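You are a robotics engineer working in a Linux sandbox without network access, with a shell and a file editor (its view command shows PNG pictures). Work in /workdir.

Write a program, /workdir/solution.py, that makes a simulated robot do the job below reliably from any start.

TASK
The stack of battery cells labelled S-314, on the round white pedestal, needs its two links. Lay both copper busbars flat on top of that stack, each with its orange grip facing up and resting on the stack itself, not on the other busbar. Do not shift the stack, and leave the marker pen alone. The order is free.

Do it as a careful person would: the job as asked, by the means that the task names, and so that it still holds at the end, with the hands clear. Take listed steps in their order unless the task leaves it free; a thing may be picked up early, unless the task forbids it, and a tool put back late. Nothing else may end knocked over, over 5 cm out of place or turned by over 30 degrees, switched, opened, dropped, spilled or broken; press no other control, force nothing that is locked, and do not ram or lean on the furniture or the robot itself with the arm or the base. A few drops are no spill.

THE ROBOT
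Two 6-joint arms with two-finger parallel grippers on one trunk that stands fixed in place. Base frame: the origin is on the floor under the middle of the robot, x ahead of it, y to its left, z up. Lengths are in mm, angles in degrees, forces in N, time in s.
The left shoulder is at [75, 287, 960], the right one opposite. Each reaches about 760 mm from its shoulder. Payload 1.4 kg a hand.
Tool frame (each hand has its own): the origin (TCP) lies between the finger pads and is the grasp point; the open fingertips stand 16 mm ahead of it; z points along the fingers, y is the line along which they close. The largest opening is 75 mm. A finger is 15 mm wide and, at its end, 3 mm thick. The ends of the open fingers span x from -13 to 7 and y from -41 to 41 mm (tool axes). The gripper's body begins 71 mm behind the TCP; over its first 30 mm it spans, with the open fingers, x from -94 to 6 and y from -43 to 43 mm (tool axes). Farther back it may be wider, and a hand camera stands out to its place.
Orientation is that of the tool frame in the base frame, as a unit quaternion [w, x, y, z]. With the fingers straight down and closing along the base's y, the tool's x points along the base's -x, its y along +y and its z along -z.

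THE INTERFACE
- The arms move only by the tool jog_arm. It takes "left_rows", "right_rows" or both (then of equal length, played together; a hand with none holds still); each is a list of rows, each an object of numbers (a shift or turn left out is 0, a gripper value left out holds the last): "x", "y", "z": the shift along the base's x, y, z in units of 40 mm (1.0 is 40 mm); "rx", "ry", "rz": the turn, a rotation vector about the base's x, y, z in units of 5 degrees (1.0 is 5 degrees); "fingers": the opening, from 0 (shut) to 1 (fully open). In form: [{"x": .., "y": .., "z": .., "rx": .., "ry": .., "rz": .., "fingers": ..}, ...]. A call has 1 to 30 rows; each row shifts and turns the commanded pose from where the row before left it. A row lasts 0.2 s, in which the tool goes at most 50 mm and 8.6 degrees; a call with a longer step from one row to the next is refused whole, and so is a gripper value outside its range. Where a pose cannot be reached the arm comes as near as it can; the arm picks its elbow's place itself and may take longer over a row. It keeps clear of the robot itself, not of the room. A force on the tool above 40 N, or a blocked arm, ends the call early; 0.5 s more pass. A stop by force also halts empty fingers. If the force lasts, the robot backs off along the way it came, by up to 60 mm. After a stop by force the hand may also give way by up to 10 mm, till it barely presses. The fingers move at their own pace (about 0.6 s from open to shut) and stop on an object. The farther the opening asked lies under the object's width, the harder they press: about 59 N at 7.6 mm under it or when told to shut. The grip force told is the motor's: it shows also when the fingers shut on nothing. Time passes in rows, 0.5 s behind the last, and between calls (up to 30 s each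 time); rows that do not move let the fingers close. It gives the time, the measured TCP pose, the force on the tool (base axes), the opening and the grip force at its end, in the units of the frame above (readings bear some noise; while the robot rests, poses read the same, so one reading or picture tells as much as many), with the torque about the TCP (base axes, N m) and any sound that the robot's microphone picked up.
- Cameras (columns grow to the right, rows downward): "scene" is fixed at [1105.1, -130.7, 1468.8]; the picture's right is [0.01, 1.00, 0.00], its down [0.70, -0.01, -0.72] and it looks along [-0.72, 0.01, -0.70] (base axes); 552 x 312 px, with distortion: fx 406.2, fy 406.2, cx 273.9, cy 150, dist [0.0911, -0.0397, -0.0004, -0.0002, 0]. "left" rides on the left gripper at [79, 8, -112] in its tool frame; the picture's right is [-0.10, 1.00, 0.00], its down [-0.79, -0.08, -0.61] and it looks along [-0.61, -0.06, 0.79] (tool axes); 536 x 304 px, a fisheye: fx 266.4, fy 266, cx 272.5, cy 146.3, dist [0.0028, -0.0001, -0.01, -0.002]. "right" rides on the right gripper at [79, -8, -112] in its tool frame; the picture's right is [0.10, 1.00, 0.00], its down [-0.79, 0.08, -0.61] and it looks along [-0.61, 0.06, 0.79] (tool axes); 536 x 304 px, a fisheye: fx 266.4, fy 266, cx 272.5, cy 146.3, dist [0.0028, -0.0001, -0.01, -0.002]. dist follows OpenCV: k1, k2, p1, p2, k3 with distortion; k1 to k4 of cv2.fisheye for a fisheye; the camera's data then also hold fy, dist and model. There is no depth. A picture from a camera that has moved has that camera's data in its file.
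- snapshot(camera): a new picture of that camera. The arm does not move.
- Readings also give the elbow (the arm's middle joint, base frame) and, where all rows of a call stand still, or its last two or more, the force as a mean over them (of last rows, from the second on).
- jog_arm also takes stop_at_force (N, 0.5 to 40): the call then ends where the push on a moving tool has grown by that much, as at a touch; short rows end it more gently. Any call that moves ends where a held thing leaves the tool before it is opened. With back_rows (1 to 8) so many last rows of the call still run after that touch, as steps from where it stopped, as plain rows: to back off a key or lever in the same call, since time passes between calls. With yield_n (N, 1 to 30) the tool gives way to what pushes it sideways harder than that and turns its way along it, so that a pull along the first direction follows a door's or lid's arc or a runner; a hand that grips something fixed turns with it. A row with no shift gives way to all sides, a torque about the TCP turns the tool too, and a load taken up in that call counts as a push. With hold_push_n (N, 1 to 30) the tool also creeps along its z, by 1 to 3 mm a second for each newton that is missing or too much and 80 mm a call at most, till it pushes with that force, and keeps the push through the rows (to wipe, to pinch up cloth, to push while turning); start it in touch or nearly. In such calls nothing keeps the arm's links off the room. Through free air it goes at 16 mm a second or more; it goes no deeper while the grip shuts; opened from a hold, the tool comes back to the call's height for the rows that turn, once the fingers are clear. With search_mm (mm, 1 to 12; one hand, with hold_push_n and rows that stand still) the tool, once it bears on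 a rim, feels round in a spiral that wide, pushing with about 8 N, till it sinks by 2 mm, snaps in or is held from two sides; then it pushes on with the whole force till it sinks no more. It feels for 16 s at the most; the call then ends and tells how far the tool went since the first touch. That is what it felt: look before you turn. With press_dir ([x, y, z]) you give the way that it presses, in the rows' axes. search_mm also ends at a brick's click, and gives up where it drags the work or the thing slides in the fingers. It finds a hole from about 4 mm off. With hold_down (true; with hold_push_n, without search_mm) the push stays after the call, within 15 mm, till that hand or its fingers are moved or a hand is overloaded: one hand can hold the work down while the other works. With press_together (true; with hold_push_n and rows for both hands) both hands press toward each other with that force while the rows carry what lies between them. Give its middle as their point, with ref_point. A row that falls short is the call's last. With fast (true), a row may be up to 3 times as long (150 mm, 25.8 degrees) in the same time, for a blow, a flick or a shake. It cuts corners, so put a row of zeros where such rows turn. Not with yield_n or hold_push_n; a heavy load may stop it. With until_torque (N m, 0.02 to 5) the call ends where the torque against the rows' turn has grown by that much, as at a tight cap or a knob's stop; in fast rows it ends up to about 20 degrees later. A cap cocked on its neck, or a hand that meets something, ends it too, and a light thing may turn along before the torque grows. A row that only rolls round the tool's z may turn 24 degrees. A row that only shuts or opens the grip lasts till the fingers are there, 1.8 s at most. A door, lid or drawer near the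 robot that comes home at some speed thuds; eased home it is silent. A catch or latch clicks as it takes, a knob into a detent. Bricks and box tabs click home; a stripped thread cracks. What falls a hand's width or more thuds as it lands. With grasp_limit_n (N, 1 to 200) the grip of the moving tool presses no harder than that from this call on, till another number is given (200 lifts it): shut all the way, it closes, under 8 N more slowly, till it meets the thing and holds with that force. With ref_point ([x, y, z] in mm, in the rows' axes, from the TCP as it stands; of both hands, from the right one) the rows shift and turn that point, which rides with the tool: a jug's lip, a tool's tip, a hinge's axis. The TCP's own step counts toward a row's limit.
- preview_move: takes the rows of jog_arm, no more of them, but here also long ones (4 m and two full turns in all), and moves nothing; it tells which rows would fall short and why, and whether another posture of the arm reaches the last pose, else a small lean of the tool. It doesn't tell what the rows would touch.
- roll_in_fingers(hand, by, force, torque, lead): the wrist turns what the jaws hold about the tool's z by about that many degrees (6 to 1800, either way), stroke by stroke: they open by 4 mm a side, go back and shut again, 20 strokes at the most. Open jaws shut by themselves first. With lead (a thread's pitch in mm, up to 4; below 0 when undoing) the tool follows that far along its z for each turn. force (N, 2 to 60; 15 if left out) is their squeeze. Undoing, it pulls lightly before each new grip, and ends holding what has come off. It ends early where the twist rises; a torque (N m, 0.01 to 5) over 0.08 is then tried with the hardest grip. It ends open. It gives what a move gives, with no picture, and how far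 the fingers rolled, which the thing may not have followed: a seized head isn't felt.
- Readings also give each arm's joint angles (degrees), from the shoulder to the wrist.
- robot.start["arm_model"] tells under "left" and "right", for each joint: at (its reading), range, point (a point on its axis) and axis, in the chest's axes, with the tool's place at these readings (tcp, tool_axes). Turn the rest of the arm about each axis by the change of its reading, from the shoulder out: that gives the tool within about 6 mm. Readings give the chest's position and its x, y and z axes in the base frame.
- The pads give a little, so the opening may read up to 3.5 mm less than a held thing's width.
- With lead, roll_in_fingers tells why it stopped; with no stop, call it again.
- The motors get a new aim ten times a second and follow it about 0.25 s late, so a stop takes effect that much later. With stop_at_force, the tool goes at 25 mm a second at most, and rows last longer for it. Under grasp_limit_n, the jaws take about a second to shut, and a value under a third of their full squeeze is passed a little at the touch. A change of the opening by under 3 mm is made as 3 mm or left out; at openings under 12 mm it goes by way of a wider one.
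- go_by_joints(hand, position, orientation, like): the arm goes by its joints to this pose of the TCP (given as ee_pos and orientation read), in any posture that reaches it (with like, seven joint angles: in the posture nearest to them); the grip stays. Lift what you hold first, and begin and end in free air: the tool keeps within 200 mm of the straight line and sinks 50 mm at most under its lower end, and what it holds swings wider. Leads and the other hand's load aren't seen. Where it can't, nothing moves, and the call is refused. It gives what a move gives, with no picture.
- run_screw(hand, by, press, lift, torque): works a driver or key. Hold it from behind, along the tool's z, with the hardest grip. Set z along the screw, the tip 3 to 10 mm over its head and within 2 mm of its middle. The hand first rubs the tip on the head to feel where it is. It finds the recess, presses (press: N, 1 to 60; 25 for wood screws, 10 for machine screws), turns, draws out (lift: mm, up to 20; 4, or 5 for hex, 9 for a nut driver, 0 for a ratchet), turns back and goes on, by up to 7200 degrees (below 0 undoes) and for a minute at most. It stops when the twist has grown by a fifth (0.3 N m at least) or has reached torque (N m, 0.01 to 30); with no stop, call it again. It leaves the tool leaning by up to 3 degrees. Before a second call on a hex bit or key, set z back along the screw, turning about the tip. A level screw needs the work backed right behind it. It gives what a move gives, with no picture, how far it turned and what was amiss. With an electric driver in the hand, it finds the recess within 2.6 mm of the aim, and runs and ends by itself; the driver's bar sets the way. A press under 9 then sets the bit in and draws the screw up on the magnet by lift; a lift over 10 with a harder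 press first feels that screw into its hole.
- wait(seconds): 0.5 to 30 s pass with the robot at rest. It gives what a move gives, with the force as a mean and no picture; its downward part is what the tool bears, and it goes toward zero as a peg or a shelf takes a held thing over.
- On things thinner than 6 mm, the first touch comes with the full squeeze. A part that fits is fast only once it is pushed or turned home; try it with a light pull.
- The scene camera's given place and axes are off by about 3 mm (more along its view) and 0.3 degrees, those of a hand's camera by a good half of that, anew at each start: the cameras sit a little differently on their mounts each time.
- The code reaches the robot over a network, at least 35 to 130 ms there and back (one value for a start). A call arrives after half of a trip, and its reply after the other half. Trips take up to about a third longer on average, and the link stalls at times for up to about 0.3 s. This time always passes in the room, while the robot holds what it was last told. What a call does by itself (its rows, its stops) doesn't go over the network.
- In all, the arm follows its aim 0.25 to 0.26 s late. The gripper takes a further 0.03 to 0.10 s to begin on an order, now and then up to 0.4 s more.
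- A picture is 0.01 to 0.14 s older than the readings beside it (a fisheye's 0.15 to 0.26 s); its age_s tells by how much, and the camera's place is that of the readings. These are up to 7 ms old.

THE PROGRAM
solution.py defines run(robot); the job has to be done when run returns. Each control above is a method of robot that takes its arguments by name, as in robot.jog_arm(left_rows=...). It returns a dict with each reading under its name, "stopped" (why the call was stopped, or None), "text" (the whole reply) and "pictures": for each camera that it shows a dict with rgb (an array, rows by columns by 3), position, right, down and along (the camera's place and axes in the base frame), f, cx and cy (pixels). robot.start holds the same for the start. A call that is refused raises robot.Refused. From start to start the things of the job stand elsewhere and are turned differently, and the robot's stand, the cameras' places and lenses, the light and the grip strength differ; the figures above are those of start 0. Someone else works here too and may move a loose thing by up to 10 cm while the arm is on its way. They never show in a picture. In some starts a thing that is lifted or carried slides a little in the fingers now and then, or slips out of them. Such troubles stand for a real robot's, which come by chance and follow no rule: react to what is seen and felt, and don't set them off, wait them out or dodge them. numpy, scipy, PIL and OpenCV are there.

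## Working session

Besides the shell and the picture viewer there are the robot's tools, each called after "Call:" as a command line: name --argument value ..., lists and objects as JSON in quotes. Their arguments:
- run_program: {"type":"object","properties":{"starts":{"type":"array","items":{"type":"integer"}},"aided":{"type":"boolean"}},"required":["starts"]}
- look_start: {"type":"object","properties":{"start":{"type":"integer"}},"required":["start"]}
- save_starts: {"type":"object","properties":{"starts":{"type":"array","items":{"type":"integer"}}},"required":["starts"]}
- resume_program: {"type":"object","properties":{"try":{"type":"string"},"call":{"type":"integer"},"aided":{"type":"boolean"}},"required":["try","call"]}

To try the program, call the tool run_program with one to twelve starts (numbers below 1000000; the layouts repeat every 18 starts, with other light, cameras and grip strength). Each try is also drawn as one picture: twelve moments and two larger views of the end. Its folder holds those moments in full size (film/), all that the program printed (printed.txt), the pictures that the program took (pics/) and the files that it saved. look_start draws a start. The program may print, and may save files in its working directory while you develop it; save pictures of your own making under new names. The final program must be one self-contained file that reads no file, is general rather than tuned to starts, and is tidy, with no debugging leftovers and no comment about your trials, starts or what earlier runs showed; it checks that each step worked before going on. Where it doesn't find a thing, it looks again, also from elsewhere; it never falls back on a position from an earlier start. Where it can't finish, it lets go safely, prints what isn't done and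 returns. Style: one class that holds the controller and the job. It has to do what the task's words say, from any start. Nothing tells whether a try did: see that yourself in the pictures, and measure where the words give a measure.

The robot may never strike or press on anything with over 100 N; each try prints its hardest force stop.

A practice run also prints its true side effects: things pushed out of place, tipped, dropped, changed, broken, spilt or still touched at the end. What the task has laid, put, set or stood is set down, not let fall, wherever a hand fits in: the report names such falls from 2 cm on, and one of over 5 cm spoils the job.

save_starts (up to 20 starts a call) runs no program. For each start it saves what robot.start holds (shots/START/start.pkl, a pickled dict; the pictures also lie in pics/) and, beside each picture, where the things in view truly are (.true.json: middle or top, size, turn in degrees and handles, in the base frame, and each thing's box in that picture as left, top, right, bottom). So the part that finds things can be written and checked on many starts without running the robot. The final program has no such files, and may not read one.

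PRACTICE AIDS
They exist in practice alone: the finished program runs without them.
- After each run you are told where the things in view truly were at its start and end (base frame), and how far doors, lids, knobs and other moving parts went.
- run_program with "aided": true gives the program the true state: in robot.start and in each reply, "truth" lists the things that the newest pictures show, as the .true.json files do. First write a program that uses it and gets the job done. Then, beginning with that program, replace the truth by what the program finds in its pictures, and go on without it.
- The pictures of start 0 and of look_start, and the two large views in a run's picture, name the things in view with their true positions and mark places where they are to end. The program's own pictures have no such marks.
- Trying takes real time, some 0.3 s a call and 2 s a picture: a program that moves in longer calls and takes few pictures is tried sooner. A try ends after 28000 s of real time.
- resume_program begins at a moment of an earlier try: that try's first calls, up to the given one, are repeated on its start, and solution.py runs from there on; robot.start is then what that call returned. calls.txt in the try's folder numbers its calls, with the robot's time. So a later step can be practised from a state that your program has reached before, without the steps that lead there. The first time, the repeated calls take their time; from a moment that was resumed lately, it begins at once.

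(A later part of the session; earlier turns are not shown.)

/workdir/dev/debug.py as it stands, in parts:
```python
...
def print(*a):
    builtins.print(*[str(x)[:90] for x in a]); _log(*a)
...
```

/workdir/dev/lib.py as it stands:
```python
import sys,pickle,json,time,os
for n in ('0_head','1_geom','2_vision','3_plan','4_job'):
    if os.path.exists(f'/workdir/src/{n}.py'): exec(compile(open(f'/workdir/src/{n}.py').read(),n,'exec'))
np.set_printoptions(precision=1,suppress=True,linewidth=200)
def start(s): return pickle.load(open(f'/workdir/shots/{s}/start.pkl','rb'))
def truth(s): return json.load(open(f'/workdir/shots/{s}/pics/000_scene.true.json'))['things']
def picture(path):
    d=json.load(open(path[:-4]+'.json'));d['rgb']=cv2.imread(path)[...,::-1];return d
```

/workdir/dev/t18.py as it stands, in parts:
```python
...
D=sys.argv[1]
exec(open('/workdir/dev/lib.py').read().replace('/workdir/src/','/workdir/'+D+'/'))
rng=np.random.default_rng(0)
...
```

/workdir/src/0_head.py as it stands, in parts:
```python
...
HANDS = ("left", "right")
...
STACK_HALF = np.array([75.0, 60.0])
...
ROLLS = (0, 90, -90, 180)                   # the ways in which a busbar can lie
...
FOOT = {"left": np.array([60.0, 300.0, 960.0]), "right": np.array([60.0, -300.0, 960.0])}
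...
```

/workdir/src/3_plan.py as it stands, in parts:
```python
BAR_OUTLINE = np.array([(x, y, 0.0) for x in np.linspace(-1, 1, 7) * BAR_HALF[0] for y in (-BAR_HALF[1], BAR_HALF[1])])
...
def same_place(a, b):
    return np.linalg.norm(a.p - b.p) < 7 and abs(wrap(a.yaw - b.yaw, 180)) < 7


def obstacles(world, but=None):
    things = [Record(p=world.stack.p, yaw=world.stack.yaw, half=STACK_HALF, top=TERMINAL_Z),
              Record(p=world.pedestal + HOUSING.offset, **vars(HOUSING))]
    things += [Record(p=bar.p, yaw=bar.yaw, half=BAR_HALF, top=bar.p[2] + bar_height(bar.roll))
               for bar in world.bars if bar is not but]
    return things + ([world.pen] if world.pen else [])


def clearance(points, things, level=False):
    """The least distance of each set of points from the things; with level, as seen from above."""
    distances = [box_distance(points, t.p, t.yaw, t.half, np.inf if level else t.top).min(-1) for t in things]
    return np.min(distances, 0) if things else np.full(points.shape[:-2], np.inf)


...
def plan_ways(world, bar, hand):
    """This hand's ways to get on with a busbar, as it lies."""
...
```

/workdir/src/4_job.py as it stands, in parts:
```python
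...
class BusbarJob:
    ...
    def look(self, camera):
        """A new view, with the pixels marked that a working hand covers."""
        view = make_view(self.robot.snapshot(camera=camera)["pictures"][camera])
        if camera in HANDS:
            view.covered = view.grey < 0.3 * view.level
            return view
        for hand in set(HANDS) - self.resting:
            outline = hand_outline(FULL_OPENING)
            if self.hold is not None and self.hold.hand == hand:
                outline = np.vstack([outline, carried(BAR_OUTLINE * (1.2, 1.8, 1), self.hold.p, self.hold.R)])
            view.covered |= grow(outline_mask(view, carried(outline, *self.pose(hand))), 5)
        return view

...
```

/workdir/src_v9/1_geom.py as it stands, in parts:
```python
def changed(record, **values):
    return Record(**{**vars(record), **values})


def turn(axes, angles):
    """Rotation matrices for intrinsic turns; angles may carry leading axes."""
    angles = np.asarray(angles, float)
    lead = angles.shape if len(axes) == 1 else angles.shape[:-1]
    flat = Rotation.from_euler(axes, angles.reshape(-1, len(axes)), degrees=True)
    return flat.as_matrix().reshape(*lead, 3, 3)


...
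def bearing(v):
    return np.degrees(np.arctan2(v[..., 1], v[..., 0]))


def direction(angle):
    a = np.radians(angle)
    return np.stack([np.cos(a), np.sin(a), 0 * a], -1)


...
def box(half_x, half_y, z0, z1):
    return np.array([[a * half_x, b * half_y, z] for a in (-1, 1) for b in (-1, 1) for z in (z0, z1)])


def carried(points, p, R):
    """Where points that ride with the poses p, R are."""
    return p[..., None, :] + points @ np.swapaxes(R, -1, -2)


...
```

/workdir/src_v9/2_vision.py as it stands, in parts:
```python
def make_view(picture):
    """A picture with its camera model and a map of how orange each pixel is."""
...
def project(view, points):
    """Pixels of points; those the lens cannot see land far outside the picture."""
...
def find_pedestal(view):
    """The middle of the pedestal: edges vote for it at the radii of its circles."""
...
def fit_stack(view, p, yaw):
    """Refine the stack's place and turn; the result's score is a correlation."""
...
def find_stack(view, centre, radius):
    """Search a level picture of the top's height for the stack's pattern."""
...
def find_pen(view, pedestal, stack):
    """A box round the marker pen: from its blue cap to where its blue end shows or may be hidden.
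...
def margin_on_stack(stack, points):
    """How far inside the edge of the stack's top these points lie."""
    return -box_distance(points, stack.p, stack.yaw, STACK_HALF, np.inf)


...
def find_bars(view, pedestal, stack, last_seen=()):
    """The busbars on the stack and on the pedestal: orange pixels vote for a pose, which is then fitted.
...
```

```bash
cd /workdir; for r in 056 057; do grep -E "survey|choose|Setb|push|let_go" runs/${r}_start5009/log.txt | sed -E 's/stack \[.*laid=True \|//' | cut -c1-220; echo; done; grep push runs/05[67]_start5009/cmd.txt | cut -c1-260
```

```text
474 survey  [688.4 -80.1 770. ] y135 r0 m0.18 s0.91 [770 -65 868 y125 t0] [677 -70 777 y129 t180]
474 choose_grasp right ends=True ends cost 73 head 405 tilt 49 layer right [770 -65 868 y125 t0] [677 -70 777 y129 t180]
Setback: the busbar lies another way up than it seemed from afar.
499 survey  [688.4 -80.1 770. ] y-45 r180 m0.18 s0.91 [770 -65 868 y125 t0] [677 -70 777 y129 t180]
499 choose_grasp right ends=False drag cost 130 head 19 tilt 49 layer right [770 -65 868 y125 t0] [677 -70 777 y129 t180]
518 push [ -9.8  10.   24.   -9.8  10.   11.   -9.8  10.    3.  -61.7  -8.2   3. ] 
525 survey  [623.6 -89.4 770. ] y129 r0 m0.16 s0.71 
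525 choose_grasp right ends=True ends cost 1 head 399 tilt 45 layer right 
Setback: the busbar lies another way up than it seemed from afar.
540 survey  [623.6 -89.4 770. ] y-51 r180 m0.16 s0.71 
540 choose_grasp left ends=False sides cost 38 head -51 tilt 49 layer right 
Setback: stopped in row 5 (left hand): the held thing left the tool; the commanded pose is now the measured one.
569 survey  [618.7 -86.5 770. ] y133 r0 m0.17 s0.76 [770 -65 868 y125 t0] [621 -85 777 y136 t180]
569 choose_grasp right ends=True ends cost 1 head 403 tilt 45 layer right [770 -65 868 y125 t0] [621 -85 777 y136 t180]
Setback: the busbar lies another way up than it seemed from afar.
584 survey  [618.7 -86.5 770. ] y-47 r180 m0.17 s0.76 [770 -65 868 y125 t0] [621 -85 777 y136 t180]
584 choose_grasp left ends=False sides cost 33 head -47 tilt 49 layer right [770 -65 868 y125 t0] [621 -85 777 y136 t180]
619 let_go  [770 -65 868 y125 t0] [502 61 777 y84 t0]
625 survey  [504.6  55.4 770. ] y83 r0 m0.09 s1.02 [770 -65 868 y125 t0] [502 61 777 y84 t0]
625 choose_grasp right ends=True ends cost 7 head 353 tilt 45 layer right [770 -65 868 y125 t0] [502 61 777 y84 t0]
682 let_go  [770 -65 868 y125 t0] [741 -84 873 y128 t0]
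690 survey  [774.7 -69.8 863.5] y127 r0 m0.04 s1.01 mg14 way[  2.3 -21.8 -27. ] laid=True [770 -65 868 y125 t0] [741 -84 873 y128 t0]

532 survey  [683.7 -72.8 770. ] y136 r-90 m0.08 s0.96 [770 -65 868 y125 t0] [681 -61 782 y131 t90]
532 choose_grasp right ends=False drag cost 114 head 20 tilt 49 layer right [770 -65 868 y125 t0] [681 -61 782 y131 t90]
550 push [-10.    9.8  35.  -10.    9.8  22.  -10.    9.8  14.  -61.7  -9.1  14. ] [770 -65 868 y125 t0] [651 -70 782 y167 t90]
566 survey  [654.1 -78.7 770. ] y-9 r90 m0.18 s0.94 [770 -65 868 y125 t0] [651 -70 782 y167 t90]
566 choose_grasp right ends=False sides cost 20 head -9 tilt 45 layer right [770 -65 868 y125 t0] [651 -70 782 y167 t90]
604 let_go  [770 -65 868 y125 t0] [561 -50 777 y-97 t0]
610 survey  [563.4 -55.  770. ] y82 r0 m0.08 s1.03 [770 -65 868 y125 t0] [561 -50 777 y-97 t0]
610 choose_grasp right ends=True ends cost 4 head 352 tilt 45 layer right [770 -65 868 y125 t0] [561 -50 777 y-97 t0]
658 let_go  [770 -65 868 y125 t0] [739 -87 873 y-50 t0]
666 survey  [739.3 -91.1 863.5] y131 r0 m0.07 s1.04 mg-4 way[-34.4   3.8 -28.2] laid=True [770 -65 868 y125 t0] [739 -87 873 y-50 t0]

runs/056_start5009/cmd.txt:506 move/travel/come_near/push right p [631.  -96.6 818.6] lead [ 0.8 -0.4 -1.5] q [19.5 52.5 76.8  2.8  0.6  0.1] qa-q [ 0.5 -1.   0.9] bias [ 0.8 -1.5  1.2] F [0.3, 0.0, 2.4] [770 -65 868 y125 t0] [677 -70 777 y129 t180]
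runs/056_start5009/cmd.txt:513 move/push/step/work right p [677.1 -42.7 789.5] lead [ -5.5  -3.9 -14.6] q [ 24.7  73.7  42.1  16.2 -10.   -6. ] qa-q [ 2.4 -3.1  3.7] bias [ 0.4 -1.5  1.3] F [0.1, 1.0, 3.9] [770 -65 868 y125 t0] [677 -70 777 y130 t180]
runs/056_start5009/cmd.txt:518 move/push/step/work right p [623.8 -58.7 814.7] lead [ 5.6  1.5 21.7] q [25.4 55.1 72.6  5.  -9.8 -6.4] qa-q [-1.5 -1.5  1.6] bias [ 0.4 -1.5  1.3] F [-0.5, -0.1, -2.3] 
runs/057_start5009/cmd.txt:538 move/travel/come_near/push right p [628.8 -89.7 824.3] lead [1.  0.3 0.2] q [20.2 51.7 77.2  2.6  0.2  0. ] qa-q [ 0.2 -0.4  0.2] bias [ 0.2 -1.4  0.7] F [-0.9, 0.3, 1.9] [770 -65 868 y125 t0] [681 -61 782 y131 t90]
runs/057_start5009/cmd.txt:546 move/push/step/work right p [673.9 -34.9 800. ] lead [-2.  -0.3 -6.3] q [ 25.9  74.   38.7  20.  -12.1  -6.6] qa-q [ 0.9 -0.8  0.8] bias [-0.2 -1.2  0.7] F [-3.4, -1.4, 2.3] [770 -65 868 y125 t0] [681 -61 782 y131 t90]
runs/057_start5009/cmd.txt:550 move/push/step/work right p [623.2 -52.9 829.9] lead [ 4.3  3.5 22.5] q [ 26.5  54.3  70.3   8.3 -12.2  -6.9] qa-q [-1.7 -1.   0.9] bias [-0.2 -1.2  0.7] F [0.7, -0.8, -2.4] [770 -65 868 y125 t0] [651 -70 782 y167 t90]
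```

```bash
cd /workdir; rm -rf src_v10; cp -r src src_v10; cat > dev/t19.py <<'E'
exec(open('/workdir/dev/lib.py').read())
rng=np.random.default_rng(1)
W=[]
for s in range(18):
    v=make_view(start(s)['pictures']['scene']);ped=find_pedestal(v);st=find_stack(v,ped,330)
    W.append(Record(view=v,pedestal=ped,stack=st,pen=find_pen(v,ped,st),bars=find_bars(v,ped,st),failures=[]))
N=0;bad=0
for i in range(360):
    w=W[i%18]; roll=ROLLS[rng.integers(4)] if i%2 else 0
    for k in range(1000):
        # along the way from the near side to the stack
        a=bearing(FOOT['right']-w.stack.p)+rng.uniform(-80,25)
        p=w.stack.p+rng.uniform(70,130)*direction(a);p[2]=770;yaw=rng.uniform(0,360)
        bar=Record(p=p,yaw=yaw,R=turn('Z',yaw),roll=roll); ww=changed(w,bars=[bar])
        if np.linalg.norm(p-w.pedestal)<330 and clearance(carried(BAR_OUTLINE,p,bar.R),obstacles(ww,bar),level=True)>1: break
    g=min((g for h in HANDS for g in plan_ways(ww,bar,h)),key=lambda g:g.cost);N+=1
    if g.cost>200: bad+=1;print(i%18,p[:2],round(yaw),roll,g.kind,round(min(g.cost,9999)),'from stack',(p-w.stack.p)[:2],round(float(margin_on_stack(w.stack,p))))
print(bad,N)
E
python3 dev/t19.py
```

```text
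3 [735.1 -63.3] 346 0 sides 9999 from stack [-45.1 113.3] -56
3 [729.1 -89. ] 213 -90 sides 9999 from stack [-51.   87.7] -31
12 [731.  -99.3] 116 0 sides 9999 from stack [-88.6  89.6] -54
0 [714.4  -5.3] 352 0 sides 9999 from stack [-48.7  98.5] -17
3 [738.4 -92.1] 169 -90 sides 9999 from stack [-41.7  84.6] -27
12 [777.9 -74.8] 242 0 sides 9999 from stack [-41.7 114.1] -26
12 [751.5 -81.2] 195 0 sides 9999 from stack [-68.1 107.7] -41
12 [ 760.4 -107.2] 40 0 sides 9999 from stack [-59.1  81.7] -24
3 [735.2 -70.7] 249 0 sides 9999 from stack [-44.9 106. ] -49
9 360
```

Call:
run_program --starts '[5103,5104,5105,5106,5107,5108,5109,5110,5111,5112,5113,5114]' --aided true

```text
start 5103: the program ran to its end; ended at 180 s after 117 calls; force stops 0; side effects: none; picture: runs/058_start5103/film.png
truly, at the start (base frame, mm): copper busbar middle [569.0, 57.0, 777.0], turned 53.0 degrees; cell stack middle [713.0, -107.0, 818.0], turned 65.0 degrees; copper busbar middle [549.0, 156.0, 777.0], turned -78.0 degrees
truly, at the end (base frame, mm): copper busbar middle [736.0, -95.0, 871.0], turned -90.0 degrees; cell stack middle [713.0, -107.0, 818.0], turned 65.0 degrees; copper busbar middle [690.0, -116.0, 871.0], turned -92.0 degrees
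Both busbars lie on the stack.

start 5104: the program ran to its end; ended at 225 s after 162 calls; force stops 0; side effects: none; picture: runs/058_start5104/film.png
truly, at the start (base frame, mm): copper busbar middle [659.0, -18.0, 777.0], turned -165.0 degrees; cell stack middle [685.0, -225.0, 818.0], turned 37.0 degrees; copper busbar middle [579.0, 47.0, 777.0], turned -101.0 degrees
truly, at the end (base frame, mm): copper busbar middle [671.0, -239.0, 868.0], turned 121.0 degrees; cell stack middle [685.0, -225.0, 818.0], turned 37.0 degrees; copper busbar middle [706.0, -217.0, 868.0], turned -59.0 degrees
Setback: something has been moved.
Both busbars lie on the stack.

start 5105: the program ran to its end; ended at 633 s after 355 calls; force stops 0; side effects: none; picture: runs/058_start5105/film.png
truly, at the start (base frame, mm): copper busbar middle [523.0, -34.0, 777.0], turned 124.0 degrees; cell stack middle [703.0, -130.0, 818.0], turned 110.0 degrees; copper busbar middle [491.0, 101.0, 777.0], turned -150.0 degrees; marker pen middle [641.0, 76.0, 779.0], turned -135.0 degrees
truly, at the end (base frame, mm): copper busbar middle [725.0, -125.0, 871.0], turned 106.0 degrees; cell stack middle [703.0, -130.0, 818.0], turned 110.0 degrees; copper busbar middle [684.0, -126.0, 871.0], turned -76.0 degrees
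Setback: something has been moved.
Setback: the fingers did not get round the grip.
Setback: the fingers did not get round the grip.
Setback: the busbar is not where it was seen.
Setback: the fingers did not get round the grip.
Setback: the busbar is not where it was seen.
Setback: the fingers did not get round the grip.
Setback: the busbar is not where it was seen.
Setback: the fingers did not get round the grip.
Setback: the busbar is not where it was seen.
Setback: the fingers did not get round the grip.
Setback: the busbar is not where it was seen.
Setback: the fingers did not get round the grip.
Setback: the busbar is not where it was seen.
Setback: the fingers did not get round the grip.
Setback: the busbar is not where it was seen.
Setback: the fingers did not get round the grip.
Setback: the busbar is not where it was seen.
Setback: the fingers did not get round the grip.
Not done: 2 of the two busbars not seen lying on the stack (the fingers did not get round

start 5106: the program ran to its end; ended at 398 s after 263 calls; force stops 0; side effects: none; picture: runs/058_start5106/film.png
truly, at the start (base frame, mm): copper busbar middle [658.0, -218.0, 777.0], turned -43.0 degrees; cell stack middle [821.0, -184.0, 818.0], turned -110.0 degrees; copper busbar middle [540.0, -32.0, 777.0], turned 160.0 degrees
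truly, at the end (base frame, mm): copper busbar middle [827.0, -201.0, 871.0], turned -92.0 degrees; cell stack middle [821.0, -184.0, 818.0], turned -110.0 degrees; copper busbar middle [786.0, -194.0, 871.0], turned -96.0 degrees
Setback: stopped in row 5 (right hand): the held thing left the tool; the commanded pose i
Setback: stopped in row 9 (right hand): the held thing left the tool; the commanded pose i
Setback: stopped in row 7 (right hand): the held thing left the tool; the commanded pose i
Setback: stopped in row 5 (left hand): the held thing left the tool; the commanded pose is
Setback: the busbar lies another way up than it seemed from afar.
Setback: stopped in row 6 (left hand): the held thing left the tool; the commanded pose is
Setback: stopped in row 5 (right hand): the held thing left the tool; the commanded pose i
Setback: the busbar lies another way up than it seemed from afar.
Both busbars lie on the stack.

start 5107: the program ran to its end; ended at 142 s after 104 calls; force stops 0; side effects: none; picture: runs/058_start5107/film.png
truly, at the start (base frame, mm): copper busbar middle [552.0, -15.0, 777.0], turned -1.0 degrees; cell stack middle [781.0, -27.0, 818.0], turned 20.0 degrees; copper busbar middle [513.0, 144.0, 777.0], turned -105.0 degrees; marker pen middle [667.0, 101.0, 779.0], turned -135.0 degrees
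truly, at the end (base frame, mm): copper busbar middle [771.0, -34.0, 868.0], turned -71.0 degrees; cell stack middle [781.0, -27.0, 818.0], turned 20.0 degrees; copper busbar middle [731.0, -43.0, 873.0], turned -72.0 degrees
Both busbars lie on the stack.

start 5108: the program ran to its end; ended at 306 s after 215 calls; force stops 0; side effects: none; picture: runs/058_start5108/film.png
truly, at the start (base frame, mm): copper busbar middle [610.0, -61.0, 777.0], turned -125.0 degrees; cell stack middle [704.0, -149.0, 818.0], turned 54.0 degrees; copper busbar middle [550.0, 115.0, 777.0], turned 118.0 degrees
truly, at the end (base frame, mm): copper busbar middle [693.0, -167.0, 868.0], turned -40.0 degrees; cell stack middle [704.0, -149.0, 818.0], turned 54.0 degrees; copper busbar middle [713.0, -134.0, 868.0], turned 139.0 degrees
Setback: stopped in row 6 (right hand): the held thing left the tool; the commanded pose i
Setback: the busbar lies another way up than it seemed from afar.
Setback: stopped in row 5 (left hand): the held thing left the tool; the commanded pose is
Both busbars lie on the stack.

start 5109: the program ran to its end; ended at 104 s after 70 calls; force stops 0; side effects: none; picture: runs/058_start5109/film.png
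truly, at the start (base frame, mm): copper busbar middle [509.0, -71.0, 777.0], turned -100.0 degrees; cell stack middle [678.0, -141.0, 818.0], turned 126.0 degrees; copper busbar middle [445.0, 72.0, 777.0], turned 94.0 degrees
truly, at the end (base frame, mm): copper busbar middle [670.0, -135.0, 868.0], turned -146.0 degrees; cell stack middle [678.0, -141.0, 818.0], turned 126.0 degrees; copper busbar middle [646.0, -101.0, 873.0], turned 36.0 degrees
Both busbars lie on the stack.

start 5110: the program ran to its end; ended at 167 s after 120 calls; force stops 0; side effects: none; picture: runs/058_start5110/film.png
truly, at the start (base frame, mm): copper busbar middle [500.0, -63.0, 777.0], turned -20.0 degrees; cell stack middle [716.0, 52.0, 818.0], turned -133.0 degrees; copper busbar middle [536.0, 144.0, 777.0], turned -16.0 degrees
truly, at the end (base frame, mm): copper busbar middle [710.0, 44.0, 868.0], turned 133.0 degrees; cell stack middle [716.0, 52.0, 818.0], turned -133.0 degrees; copper busbar middle [681.0, 17.0, 873.0], turned -45.0 degrees
Setback: stopped in row 7 (right hand): the held thing left the tool; the commanded pose i
Both busbars lie on the stack.

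start 5111: the program ran to its end; ended at 161 s after 112 calls; force stops 0; side effects: none; picture: runs/058_start5111/film.png
truly, at the start (base frame, mm): copper busbar middle [583.0, 76.0, 777.0], turned -32.0 degrees; cell stack middle [631.0, -97.0, 818.0], turned -180.0 degrees; copper busbar middle [433.0, 75.0, 777.0], turned 176.0 degrees; marker pen middle [660.0, 189.0, 779.0], turned -135.0 degrees
truly, at the end (base frame, mm): copper busbar middle [612.0, -95.0, 868.0], turned -85.0 degrees; cell stack middle [631.0, -97.0, 818.0], turned -180.0 degrees; copper busbar middle [651.0, -95.0, 868.0], turned 98.0 degrees
Setback: stopped in row 7 (right hand): the held thing left the tool; the commanded pose i
Setback: stopped in row 6 (left hand): the held thing left the tool; the commanded pose is
Both busbars lie on the stack.

start 5112: the program ran to its end; ended at 136 s after 98 calls; force stops 0; side effects: none; picture: runs/058_start5112/film.png
truly, at the start (base frame, mm): copper busbar middle [622.0, -148.0, 777.0], turned 113.0 degrees; cell stack middle [767.0, -100.0, 818.0], turned 161.0 degrees; copper busbar middle [506.0, 136.0, 777.0], turned 58.0 degrees
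truly, at the end (base frame, mm): copper busbar middle [755.0, -98.0, 868.0], turned 78.0 degrees; cell stack middle [767.0, -100.0, 818.0], turned 161.0 degrees; copper busbar middle [715.0, -89.0, 873.0], turned 73.0 degrees
Both busbars lie on the stack.

start 5113: the program ran to its end; ended at 353 s after 244 calls; force stops 0; side effects: none; picture: runs/058_start5113/film.png
truly, at the start (base frame, mm): copper busbar middle [535.0, 85.0, 777.0], turned -168.0 degrees; cell stack middle [650.0, -110.0, 818.0], turned 56.0 degrees; copper busbar middle [593.0, 160.0, 777.0], turned -15.0 degrees; marker pen middle [672.0, 247.0, 779.0], turned -135.0 degrees
truly, at the end (base frame, mm): copper busbar middle [667.0, -94.0, 868.0], turned -36.0 degrees; cell stack middle [650.0, -110.0, 818.0], turned 56.0 degrees; copper busbar middle [641.0, -125.0, 868.0], turned -35.0 degrees
Setback: something has been moved.
Setback: stopped in row 5 (right hand): the held thing left the tool; the commanded pose i
Setback: stopped in row 5 (left hand): the held thing left the tool; the commanded pose is
Setback: stopped in row 12 (right hand): the held thing left the tool; the commanded pose 
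Setback: stopped in row 5 (right hand): the held thing left the tool; the commanded pose i
Setback: stopped in row 5 (right hand): the held thing left the tool; the commanded pose i
Both busbars lie on the stack.

start 5114: the program ran to its end; ended at 238 s after 164 calls; force stops 0; side effects: none; picture: runs/058_start5114/film.png
truly, at the start (base frame, mm): copper busbar middle [483.0, -42.0, 777.0], turned 127.0 degrees; cell stack middle [692.0, -13.0, 818.0], turned 99.0 degrees; copper busbar middle [559.0, 112.0, 777.0], turned 170.0 degrees; marker pen middle [668.0, 181.0, 779.0], turned -135.0 degrees
truly, at the end (base frame, mm): copper busbar middle [712.0, 4.0, 871.0], turned 114.0 degrees; cell stack middle [692.0, -13.0, 818.0], turned 99.0 degrees; copper busbar middle [677.0, -25.0, 871.0], turned 114.0 degrees
Setback: stopped in row 5 (right hand): the held thing left the tool; the commanded pose i
Setback: stopped in row 5 (right hand): the held thing left the tool; the commanded pose i
Setback: stopped in row 5 (right hand): the held thing left the tool; the commanded pose i
Both busbars lie on the stack.
```

Call:
run_program --starts '[5115,5116,5117,5118,5119,5120,5121,5122,5123,5124,5125,5126]' --aided true

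```text
start 5115: the program ran to its end; ended at 151 s after 116 calls; force stops 0; side effects: none; picture: runs/059_start5115/film.png
truly, at the start (base frame, mm): copper busbar middle [491.0, -65.0, 777.0], turned 124.0 degrees; cell stack middle [790.0, -177.0, 818.0], turned -176.0 degrees; copper busbar middle [469.0, 33.0, 777.0], turned -131.0 degrees
truly, at the end (base frame, mm): copper busbar middle [781.0, -178.0, 868.0], turned 90.0 degrees; cell stack middle [790.0, -177.0, 818.0], turned -176.0 degrees; copper busbar middle [738.0, -184.0, 873.0], turned -88.0 degrees
Both busbars lie on the stack.

start 5116: the program ran to its end; ended at 168 s after 105 calls; force stops 0; side effects: none; picture: runs/059_start5116/film.png
truly, at the start (base frame, mm): copper busbar middle [655.0, -211.0, 777.0], turned -141.0 degrees; cell stack middle [808.0, -135.0, 818.0], turned 45.0 degrees; copper busbar middle [579.0, -5.0, 777.0], turned 84.0 degrees
truly, at the end (base frame, mm): copper busbar middle [762.0, -167.0, 873.0], turned -56.0 degrees; cell stack middle [808.0, -135.0, 818.0], turned 45.0 degrees; copper busbar middle [799.0, -140.0, 868.0], turned 119.0 degrees
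Setback: something has been moved.
Both busbars lie on the stack.

start 5117: the program ran to its end; ended at 263 s after 178 calls; force stops 0; side effects: none; picture: runs/059_start5117/film.png
truly, at the start (base frame, mm): copper busbar middle [670.0, 50.0, 777.0], turned 23.0 degrees; cell stack middle [786.0, -48.0, 818.0], turned -134.0 degrees; copper busbar middle [508.0, 44.0, 777.0], turned -121.0 degrees
truly, at the end (base frame, mm): copper busbar middle [747.0, -79.0, 873.0], turned 124.0 degrees; cell stack middle [786.0, -48.0, 818.0], turned -134.0 degrees; copper busbar middle [776.0, -55.0, 868.0], turned -56.0 degrees
Setback: stopped in row 5 (left hand): the held thing left the tool; the commanded pose is
Setback: stopped in row 5 (right hand): the held thing left the tool; the commanded pose i
Both busbars lie on the stack.

start 5118: the program ran to its end; ended at 97 s after 69 calls; force stops 0; side effects: none; picture: runs/059_start5118/film.png
truly, at the start (base frame, mm): copper busbar middle [472.0, -37.0, 777.0], turned -2.0 degrees; cell stack middle [692.0, -27.0, 818.0], turned 27.0 degrees; copper busbar middle [537.0, 60.0, 777.0], turned 85.0 degrees; marker pen middle [643.0, 77.0, 779.0], turned -135.0 degrees
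truly, at the end (base frame, mm): copper busbar middle [672.0, -36.0, 868.0], turned -65.0 degrees; cell stack middle [692.0, -27.0, 818.0], turned 27.0 degrees; copper busbar middle [711.0, -19.0, 868.0], turned 113.0 degrees
Both busbars lie on the stack.

start 5119: the program ran to its end; ended at 151 s after 110 calls; force stops 0; side effects: none; picture: runs/059_start5119/film.png
truly, at the start (base frame, mm): copper busbar middle [530.0, 72.0, 777.0], turned -60.0 degrees; cell stack middle [681.0, -62.0, 818.0], turned 80.0 degrees; copper busbar middle [596.0, 107.0, 777.0], turned 158.0 degrees
truly, at the end (base frame, mm): copper busbar middle [696.0, -76.0, 871.0], turned -115.0 degrees; cell stack middle [681.0, -62.0, 818.0], turned 80.0 degrees; copper busbar middle [664.0, -44.0, 871.0], turned -115.0 degrees
Both busbars lie on the stack.

start 5120: the program ran to its end; ended at 288 s after 189 calls; force stops 0; side effects: none; picture: runs/059_start5120/film.png
truly, at the start (base frame, mm): copper busbar middle [537.0, -99.0, 777.0], turned -158.0 degrees; cell stack middle [760.0, -70.0, 818.0], turned -141.0 degrees; copper busbar middle [624.0, 116.0, 777.0], turned -135.0 degrees
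truly, at the end (base frame, mm): copper busbar middle [750.0, -76.0, 868.0], turned -53.0 degrees; cell stack middle [760.0, -70.0, 818.0], turned -141.0 degrees; copper busbar middle [715.0, -103.0, 873.0], turned -52.0 degrees
Setback: stopped in row 10 (right hand): the held thing left the tool; the commanded pose 
Setback: the busbar is not where it was seen.
Setback: stopped in row 1 (right hand): the held thing left the tool; the commanded pose i
Setback: stopped in row 5 (right hand): the held thing left the tool; the commanded pose i
Both busbars lie on the stack.

start 5121: the program ran to its end; ended at 180 s after 131 calls; force stops 0; side effects: none; picture: runs/059_start5121/film.png
truly, at the start (base frame, mm): copper busbar middle [569.0, 57.0, 777.0], turned 53.0 degrees; cell stack middle [713.0, -107.0, 818.0], turned 65.0 degrees; copper busbar middle [549.0, 156.0, 777.0], turned -78.0 degrees
truly, at the end (base frame, mm): copper busbar middle [734.0, -100.0, 871.0], turned 90.0 degrees; cell stack middle [713.0, -107.0, 818.0], turned 65.0 degrees; copper busbar middle [692.0, -116.0, 871.0], turned -90.0 degrees
Both busbars lie on the stack.

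start 5122: the program ran to its end; ended at 205 s after 140 calls; force stops 0; side effects: none; picture: runs/059_start5122/film.png
truly, at the start (base frame, mm): copper busbar middle [659.0, -18.0, 777.0], turned -165.0 degrees; cell stack middle [685.0, -226.0, 818.0], turned 37.0 degrees; copper busbar middle [579.0, 47.0, 777.0], turned -101.0 degrees
truly, at the end (base frame, mm): copper busbar middle [673.0, -239.0, 868.0], turned 121.0 degrees; cell stack middle [685.0, -226.0, 818.0], turned 37.0 degrees; copper busbar middle [706.0, -219.0, 868.0], turned -60.0 degrees
Setback: something has been moved.
Both busbars lie on the stack.

start 5123: the program ran to its end; ended at 150 s after 102 calls; force stops 0; side effects: none; picture: runs/059_start5123/film.png
truly, at the start (base frame, mm): copper busbar middle [523.0, -34.0, 777.0], turned 124.0 degrees; cell stack middle [703.0, -130.0, 818.0], turned 110.0 degrees; copper busbar middle [491.0, 100.0, 777.0], turned -150.0 degrees; marker pen middle [641.0, 76.0, 779.0], turned -135.0 degrees
truly, at the end (base frame, mm): copper busbar middle [727.0, -129.0, 871.0], turned 107.0 degrees; cell stack middle [703.0, -130.0, 818.0], turned 110.0 degrees; copper busbar middle [685.0, -128.0, 871.0], turned -76.0 degrees
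Setback: the busbar is not where it was seen.
Both busbars lie on the stack.

start 5124: the program ran to its end; ended at 99 s after 70 calls; force stops 0; side effects: none; picture: runs/059_start5124/film.png
truly, at the start (base frame, mm): copper busbar middle [658.0, -218.0, 777.0], turned -43.0 degrees; cell stack middle [821.0, -184.0, 818.0], turned -110.0 degrees; copper busbar middle [540.0, -32.0, 777.0], turned 160.0 degrees
truly, at the end (base frame, mm): copper busbar middle [826.0, -200.0, 871.0], turned -92.0 degrees; cell stack middle [821.0, -184.0, 818.0], turned -110.0 degrees; copper busbar middle [786.0, -193.0, 871.0], turned 85.0 degrees
Both busbars lie on the stack.

start 5125: the program ran to its end; ended at 134 s after 95 calls; force stops 0; side effects: none; picture: runs/059_start5125/film.png
truly, at the start (base frame, mm): copper busbar middle [552.0, -16.0, 777.0], turned -1.0 degrees; cell stack middle [781.0, -27.0, 818.0], turned 20.0 degrees; copper busbar middle [513.0, 144.0, 777.0], turned -105.0 degrees
truly, at the end (base frame, mm): copper busbar middle [772.0, -32.0, 868.0], turned -71.0 degrees; cell stack middle [781.0, -27.0, 818.0], turned 20.0 degrees; copper busbar middle [730.0, -44.0, 873.0], turned -71.0 degrees
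Both busbars lie on the stack.

start 5126: the program ran to its end; ended at 212 s after 143 calls; force stops 0; side effects: none; picture: runs/059_start5126/film.png
truly, at the start (base frame, mm): copper busbar middle [610.0, -61.0, 777.0], turned -125.0 degrees; cell stack middle [704.0, -149.0, 818.0], turned 54.0 degrees; copper busbar middle [550.0, 115.0, 777.0], turned 118.0 degrees
truly, at the end (base frame, mm): copper busbar middle [695.0, -165.0, 868.0], turned -40.0 degrees; cell stack middle [704.0, -149.0, 818.0], turned 54.0 degrees; copper busbar middle [716.0, -132.0, 868.0], turned 142.0 degrees
Setback: stopped in row 5 (right hand): the held thing left the tool; the commanded pose i
Setback: stopped in row 6 (right hand): the held thing left the tool; the commanded pose i
Setback: stopped in row 5 (right hand): the held thing left the tool; the commanded pose i
Both busbars lie on the stack.
```

```bash
cd /workdir; grep -vE "aligned|check_hold" runs/058_start5105/log.txt | awk '($1+0>60 && $1+0<260) || /Setback/' | cut -c1-300 | head -60;  grep survey runs/058_start5105/log.txt | tail -4 | cut -c1-300; ls runs/058_start5105/pics/*scene.png | tail -3
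```

```text
Setback: something has been moved.
66 survey stack [ 702.1 -122.5] y110 [ 725.1 -118.5  863.5] y108 r0 m0.08 s1.14 mg23 way[ -5.  -40.4   3.3] laid=True | [491.  105.4 770. ] y30 r0 m0.07 s1.20 [725 -125 871 y106 t3] [491 101 777 y-150 t0]
66 survey stack [ 702.1 -122.5] y110 [ 725.2 -118.6  863.5] y108 r0 m0.08 s1.14 mg23 way[ -5.1 -40.3   3.4] laid=True | [491.  105.4 770. ] y30 r0 m0.07 s1.20 [725 -125 871 y106 t3] [491 101 777 y-150 t0]
66 choose_grasp right ends=False sides cost 15 head 30 tilt 45 layer right [725 -125 871 y106 t3] [491 101 777 y-150 t0]
74 sight d[ 8.2 15.9 11.1] E[-2.2 -6.4 -1.5] miss[-60.5 -12.4  40.7] r0 m0.03 str388 [725 -125 871 y106 t3] [491 101 777 y-150 t0]
76 sight d[ 3.5 16.6 11.2] E[-0.7 -6.6 -1.2] miss[-10.2  -0.5  16.7] r0 m0.02 str415 [725 -125 871 y106 t3] [491 101 777 y-150 t0]
82 touch_down err [3.5 1.4 7. ] str420 [725 -125 871 y106 t3] [491 101 777 y-150 t0]
82 sight d[ 5.7 15.1 12.1] E[-0.7 -6.6 -1.2] miss[-0.4  2.2  5.1] r0 m0.02 str420 [725 -125 871 y106 t3] [491 101 777 y-150 t0]
89 hover [500.  84. 770.] y84 tilt 49 cost 18 err [-0.6 -5.7 -3.6] [725 -125 871 y106 t3] [502 63 820 y-96 t3]
98 touch_down err [ 3.1 -2.2 -8.9] str444 [725 -125 871 y106 t3] [506 65 779 y-98 t2]
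100 let_go  [725 -125 871 y106 t3] [506 65 777 y-99 t0]
107 survey stack [ 702.1 -122.5] y110 [ 725.1 -118.5  863.5] y108 r0 m0.08 s1.14 mg23 way[ -4.9 -40.4   3.2] laid=True | [505.7  69.7 770. ] y82 r0 m0.06 s1.16 [725 -125 871 y106 t3] [506 65 777 y-99 t0]
107 choose_grasp right ends=True ends cost 7 head 352 tilt 45 layer right [725 -125 871 y106 t3] [506 65 777 y-99 t0]
114 sight d[-2.3 10.1 11.9] E[2.5 0.3 0.3] miss[-47.   -6.7  29.2] r0 m0.13 str450 [725 -125 871 y106 t3] [506 65 777 y-99 t0]
118 sight d[-0.7  8.6 10.5] E[2.6 0.5 0.6] miss[-11.5   1.2  23.3] r0 m0.14 str462 [725 -125 871 y106 t3] [506 65 777 y-99 t0]
123 touch_down err [ 2.1 -1.   4. ] str464 [725 -125 871 y106 t3] [506 65 777 y-99 t0]
123 sight d[-1.7  8.5  9.9] E[2.6 0.5 1.2] miss[ 1.4 -1.4  4.8] r0 m0.18 str464 [725 -125 871 y106 t3] [506 65 777 y-99 t0]
133 hover [ 680.7 -120.   866. ] y-75 tilt 70 cost 6 err [-2.1 -1.8 -6.8] [725 -125 871 y106 t3] [679 -129 905 y-77 t24]
141 touch_down err [ 0.8 -1.4 -2.8] str411 [725 -125 871 y106 t3] [681 -126 875 y-76 t24]
141 measure_held HIDDEN seen 0.47 m0.30 err [3.4 6.6] 10 [725 -125 871 y106 t3] [681 -126 875 y-76 t24]
143 let_go  [725 -125 871 y106 t3] [683 -126 871 y-76 t4]
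149 survey stack [683.4 -72. ] y-70 [ 684.  -119.6  863.5] y103 r0 m0.12 s1.10 mg-16 way[-46.6   0.3 -10.3] laid=False | [ 725.2 -118.6  863.5] y108 r0 m0.08 s1.14 mg-29 way[-59.1   8.3 -23.7] laid=False [725 -125 871 y106 t3] [683 -126 871 y-76 t4]
149 survey stack [683.4 -72. ] y-70 [ 684.  -119.8  863.5] y103 r0 m0.11 s1.10 mg-16 way[-46.8   0.5 -10.5] laid=False | [ 725.1 -118.6  863.5] y108 r0 m0.08 s1.14 mg-29 way[-59.2   8.3 -23.7] laid=False [725 -125 871 y106 t3] [683 -126 871 y-76 t4]
149 choose_grasp right ends=True ends cost 64 head 373 tilt 82 layer right [725 -125 871 y106 t3] [683 -126 871 y-76 t4]
157 sight d[ 2.4  1.2 12.9] E[ 2.  -2.5 -0.4] miss[-55.4   0.   43.4] r0 m0.02 str432 [725 -125 871 y106 t3] [683 -126 871 y-76 t4]
165 touch_down err [ 3.5 -0.3  8.3] str378 [725 -125 871 y106 t3] [683 -126 871 y-76 t4]
171 touch_down err [ 3.8 -0.4  8.3] str377 [725 -125 871 y106 t3] [683 -126 871 y-76 t4]
177 touch_down err [ 2.4 -1.   8.1] str377 [725 -125 871 y106 t3] [683 -126 871 y-76 t4]
Setback: the fingers did not get round the grip.
183 survey stack [683.3 -72.1] y-70 [ 684.  -119.9  863.5] y102 r0 m0.12 s1.10 mg-16 way[-46.9   0.6 -10.6] laid=False | [ 725.2 -118.5  863.5] y108 r0 m0.08 s1.14 mg-29 way[-59.1   8.3 -23.7] laid=False [725 -125 871 y106 t3] [683 -126 871 y-76 t4]
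183 choose_grasp right ends=True ends cost 84 head 372 tilt 82 layer right [725 -125 871 y106 t3] [683 -126 871 y-76 t4]
190 sight d[ 2.   1.6 13.1] E[ 2.2 -2.8  0.6] miss[-54.8   0.6  46.2] r0 m0.03 str433 [725 -125 871 y106 t3] [683 -126 871 y-76 t4]
198 touch_down err [ 2.  -1.1  8.5] str378 [725 -125 871 y106 t3] [683 -126 871 y-76 t4]
205 touch_down err [ 2.5 -1.   8.3] str378 [725 -125 871 y106 t3] [683 -126 871 y-76 t4]
211 touch_down err [ 1.8 -0.8  8.3] str378 [725 -125 871 y106 t3] [683 -126 871 y-76 t4]
Setback: the fingers did not get round the grip.
217 survey stack [683.  -72.2] y-70 [ 684.2 -119.9  863.5] y103 r0 m0.12 s1.10 mg-16 way[-46.9   0.7 -10.7] laid=False | [ 725.2 -118.7  863.5] y108 r0 m0.08 s1.14 mg-28 way[-59.    8.4 -23.6] laid=False [725 -125 871 y106 t3] [683 -126 871 y-76 t4]
217 choose_grasp right ends=True ends cost 102 head 378 tilt 55 layer right [725 -125 871 y106 t3] [683 -126 871 y-76 t4]
225 sight d[ 1.8  1.4 12.3] E[-3.7 -4.6  0.9] miss[-48.6  -3.3  38.4] r0 m0.02 str461 [725 -125 871 y106 t3] [683 -126 871 y-76 t4]
Setback: the busbar is not where it was seen.
235 survey stack [683.3 -72.1] y-70 [ 684.2 -120.   863.5] y103 r0 m0.12 s1.10 mg-17 way[-47.    0.7 -10.7] laid=False | [ 725.2 -118.7  863.5] y108 r0 m0.08 s1.14 mg-29 way[-59.2   8.3 -23.7] laid=False [725 -125 871 y106 t3] [683 -126 871 y-76 t4]
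235 choose_grasp right ends=True ends cost 104 head 373 tilt 82 layer right [725 -125 871 y106 t3] [683 -126 871 y-76 t4]
242 sight d[ 1.8  1.9 12.8] E[ 2.2 -2.6  0.8] miss[-56.5  -0.7  43.2] r0 m0.03 str432 [725 -125 871 y106 t3] [683 -126 871 y-76 t4]
250 touch_down err [ 1.8 -2.1  8.1] str378 [725 -125 871 y106 t3] [683 -126 871 y-76 t4]
257 touch_down err [ 2.6 -3.2  8.5] str379 [725 -125 871 y106 t3] [683 -126 871 y-76 t4]
Setback: the fingers did not get round the grip.
Setback: the busbar is not where it was seen.
Setback: the fingers did not get round the grip.
Setback: the busbar is not where it was seen.
Setback: the fingers did not get round the grip.
Setback: the busbar is not where it was seen.
Setback: the fingers did not get round the grip.
Setback: the busbar is not where it was seen.
Setback: the fingers did not get round the grip.
Setback: the busbar is not where it was seen.
Setback: the fingers did not get round the grip.
Setback: the busbar is not where it was seen.
Setback: the fingers did not get round the grip.
Setback: the busbar is not where it was seen.
Setback: the fingers did not get round the grip.
527 survey stack [683.2 -72. ] y-69 [ 684.7 -119.9  863.5] y103 r0 m0.11 s1.10 mg-17 way[-47.    0.7 -10.7] laid=False | [ 725.1 -118.6  863.5] y108 r0 m0.08 s1.14 mg-29 way[-59.5   8.  -24. ] laid=False [725 -125 871 y106 t3] [684 -126 871 y-76 t4]
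547 survey stack [683.2 -72. ] y-69 [ 684.8 -120.1  863.5] y102 r0 m0.11 s1.10 mg-17 way[-47.3   0.9 -10.9] laid=False | [ 725.2 -118.7  863.5] y108 r0 m0.08 s1.14 mg-29 way[-59.9   7.8 -24.2] laid=False [725 -125 871 y106 t3] [684 -126 871 y-76 t4]
580 survey stack [683.2 -72.1] y-69 [ 684.8 -119.9  863.5] y102 r0 m0.10 s1.10 mg-17 way[-47.2   0.7 -10.7] laid=False | [ 725.2 -118.7  863.5] y108 r0 m0.08 s1.14 mg-29 way[-59.7   7.9 -24.1] laid=False [725 -125 871 y106 t3] [684 -126 871 y-76 t4]
600 survey stack [683.2 -72.1] y-69 [ 684.9 -120.   863.5] y102 r0 m0.10 s1.10 mg-17 way[-47.3   0.9 -10.9] laid=False | [ 725.2 -118.7  863.5] y108 r0 m0.08 s1.14 mg-29 way[-59.8   7.8 -24.2] laid=False [725 -125 871 y106 t3] [684 -126 871 y-76 t4]
runs/058_start5105/pics/362_scene.png
runs/058_start5105/pics/367_scene.png
runs/058_start5105/pics/369_scene.png
```

```bash
cd /workdir; cat > dev/t20.py <<'E'
exec(open('dev/lib.py').read())
v0=make_view(picture('runs/058_start5105/pics/000_scene.png'));ped=find_pedestal(v0);s0=find_stack(v0,ped,330);print(s0)
v=make_view(picture('runs/058_start5105/pics/369_scene.png'))
a=find_stack(v,ped,330);b=fit_stack(v,s0.p,s0.yaw);print(a,b)
ims=[]
for vv in (v0,v):
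    c=project(vv,s0.p).astype(int)
    im=cv2.resize(vv.rgb[c[1]-55:c[1]+45,c[0]-60:c[0]+70,::-1],None,fx=5,fy=5,interpolation=cv2.INTER_CUBIC)
    for s,col in ((a,(0,0,255)),(b,(0,255,0))) if vv is v else ():
        px=(project(vv,carried(box(*STACK_HALF,0,0)[[0,2,6,4]],s.p,turn('Z',s.yaw)))-c+(60,55)+.5)*5
        cv2.polylines(im,[px.astype(np.int32)],True,col,1)
    ims.append(im)
cv2.imwrite('m0.png',np.hstack(ims))
E
python3 dev/t20.py
```

```text
namespace(p=array([ 701.9, -122. ,  863.5]), yaw=np.float64(110.24996273707183), score=0.8541761370126086)
namespace(p=array([683.3, -72. , 863.5]), yaw=np.float64(-68.96559178365078), score=0.7288741824516694) namespace(p=array([ 702.5, -122.2,  863.5]), yaw=np.float64(110.48933227683625), score=0.7692723255935247)
```

View /workdir/m0.png

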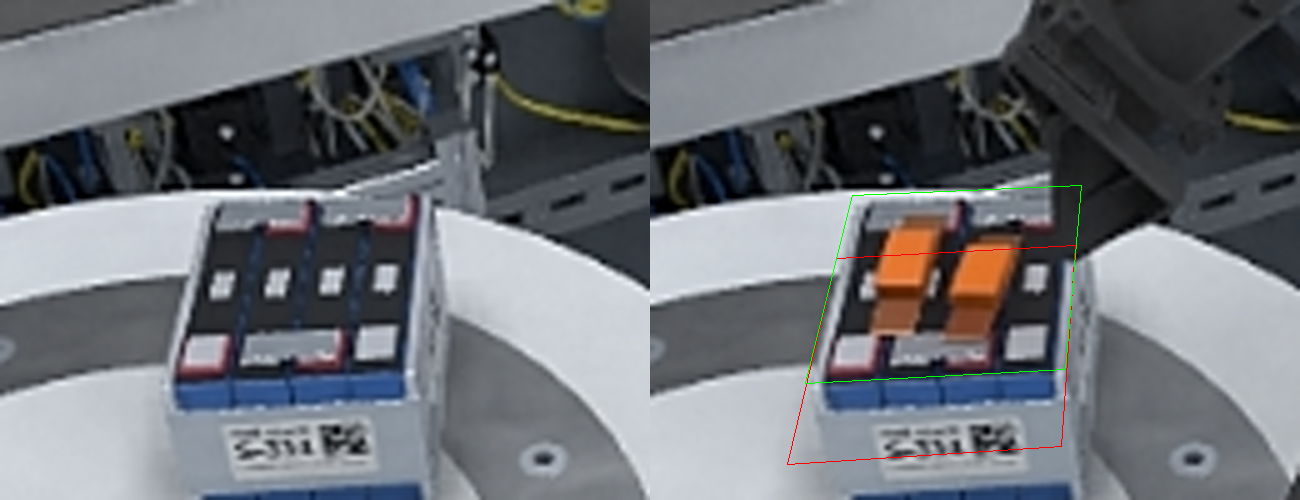

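```bash
cd /workdir; cat > dev/t21.py <<'E'
exec(open('dev/lib.py').read())
import glob
ds=sorted(d for r in ('046','054','055','058','059') for d in glob.glob(f'runs/{r}_*'))[int(sys.argv[1])::2]
for d in ds:
    P=sorted(glob.glob(d+'/pics/*scene.png'))
    v0=make_view(picture(P[1]));ped=find_pedestal(v0);s0=find_stack(v0,ped,330)
    v=make_view(picture(P[-1] if '5105' not in d else [p for p in P if '/13' in p or '/12' in p][0]))
    a=find_stack(v,ped,330);b=fit_stack(v,s0.p,s0.yaw)
    fs=[fit_stack(v,s0.p+k*direction(s0.yaw)+m*direction(s0.yaw+90),s0.yaw+f) for k,m in ((55,0),(-55,0),(0,27),(0,-27),(110,0),(-110,0)) for f in (0,180)]
    worst=max([f.score for f in fs if f and np.linalg.norm(f.p-s0.p)>15]+[0])
    print(f"{d[-4:]} first {s0.score:.2f} end {b.score:.2f} d{np.linalg.norm(b.p-s0.p):.1f} false {worst:.2f}", '' if a and same_place(a,b) else 'WRONG')
E
(python3 dev/t21.py 0 > /tmp/a.txt & python3 dev/t21.py 1 > /tmp/b.txt; wait); cat /tmp/a.txt /tmp/b.txt | awk '{print $5-$8, $0}' | sort -n | head -14; cat /tmp/a.txt /tmp/b.txt | sort -k5 -n | head -4; cat /tmp/a.txt /tmp/b.txt | wc -l
```

```text
0.07 5105 first 0.85 end 0.80 d0.5 false 0.73 WRONG
0.12 5097 first 0.95 end 0.95 d0.2 false 0.83 
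0.17 5113 first 0.90 end 0.85 d0.8 false 0.68 
0.2 5035 first 0.95 end 0.88 d0.7 false 0.68 
0.21 5111 first 0.94 end 0.93 d0.2 false 0.72 
0.23 5047 first 0.93 end 0.90 d0.0 false 0.67 
0.23 5060 first 0.92 end 0.91 d0.2 false 0.68 
0.23 5116 first 0.95 end 0.95 d0.2 false 0.72 
0.24 5082 first 0.96 end 0.96 d0.2 false 0.72 
0.24 5124 first 0.96 end 0.95 d0.2 false 0.71 
0.25 5102 first 0.91 end 0.86 d0.4 false 0.61 
0.25 5104 first 0.95 end 0.89 d0.1 false 0.64 
0.25 5118 first 0.93 end 0.90 d0.7 false 0.65 
0.26 5026 first 0.97 end 0.97 d0.1 false 0.71 
5105 first 0.85 end 0.80 d0.5 false 0.73 WRONG
5113 first 0.90 end 0.85 d0.8 false 0.68 
5102 first 0.91 end 0.86 d0.4 false 0.61 
5035 first 0.95 end 0.88 d0.7 false 0.68 
60
```

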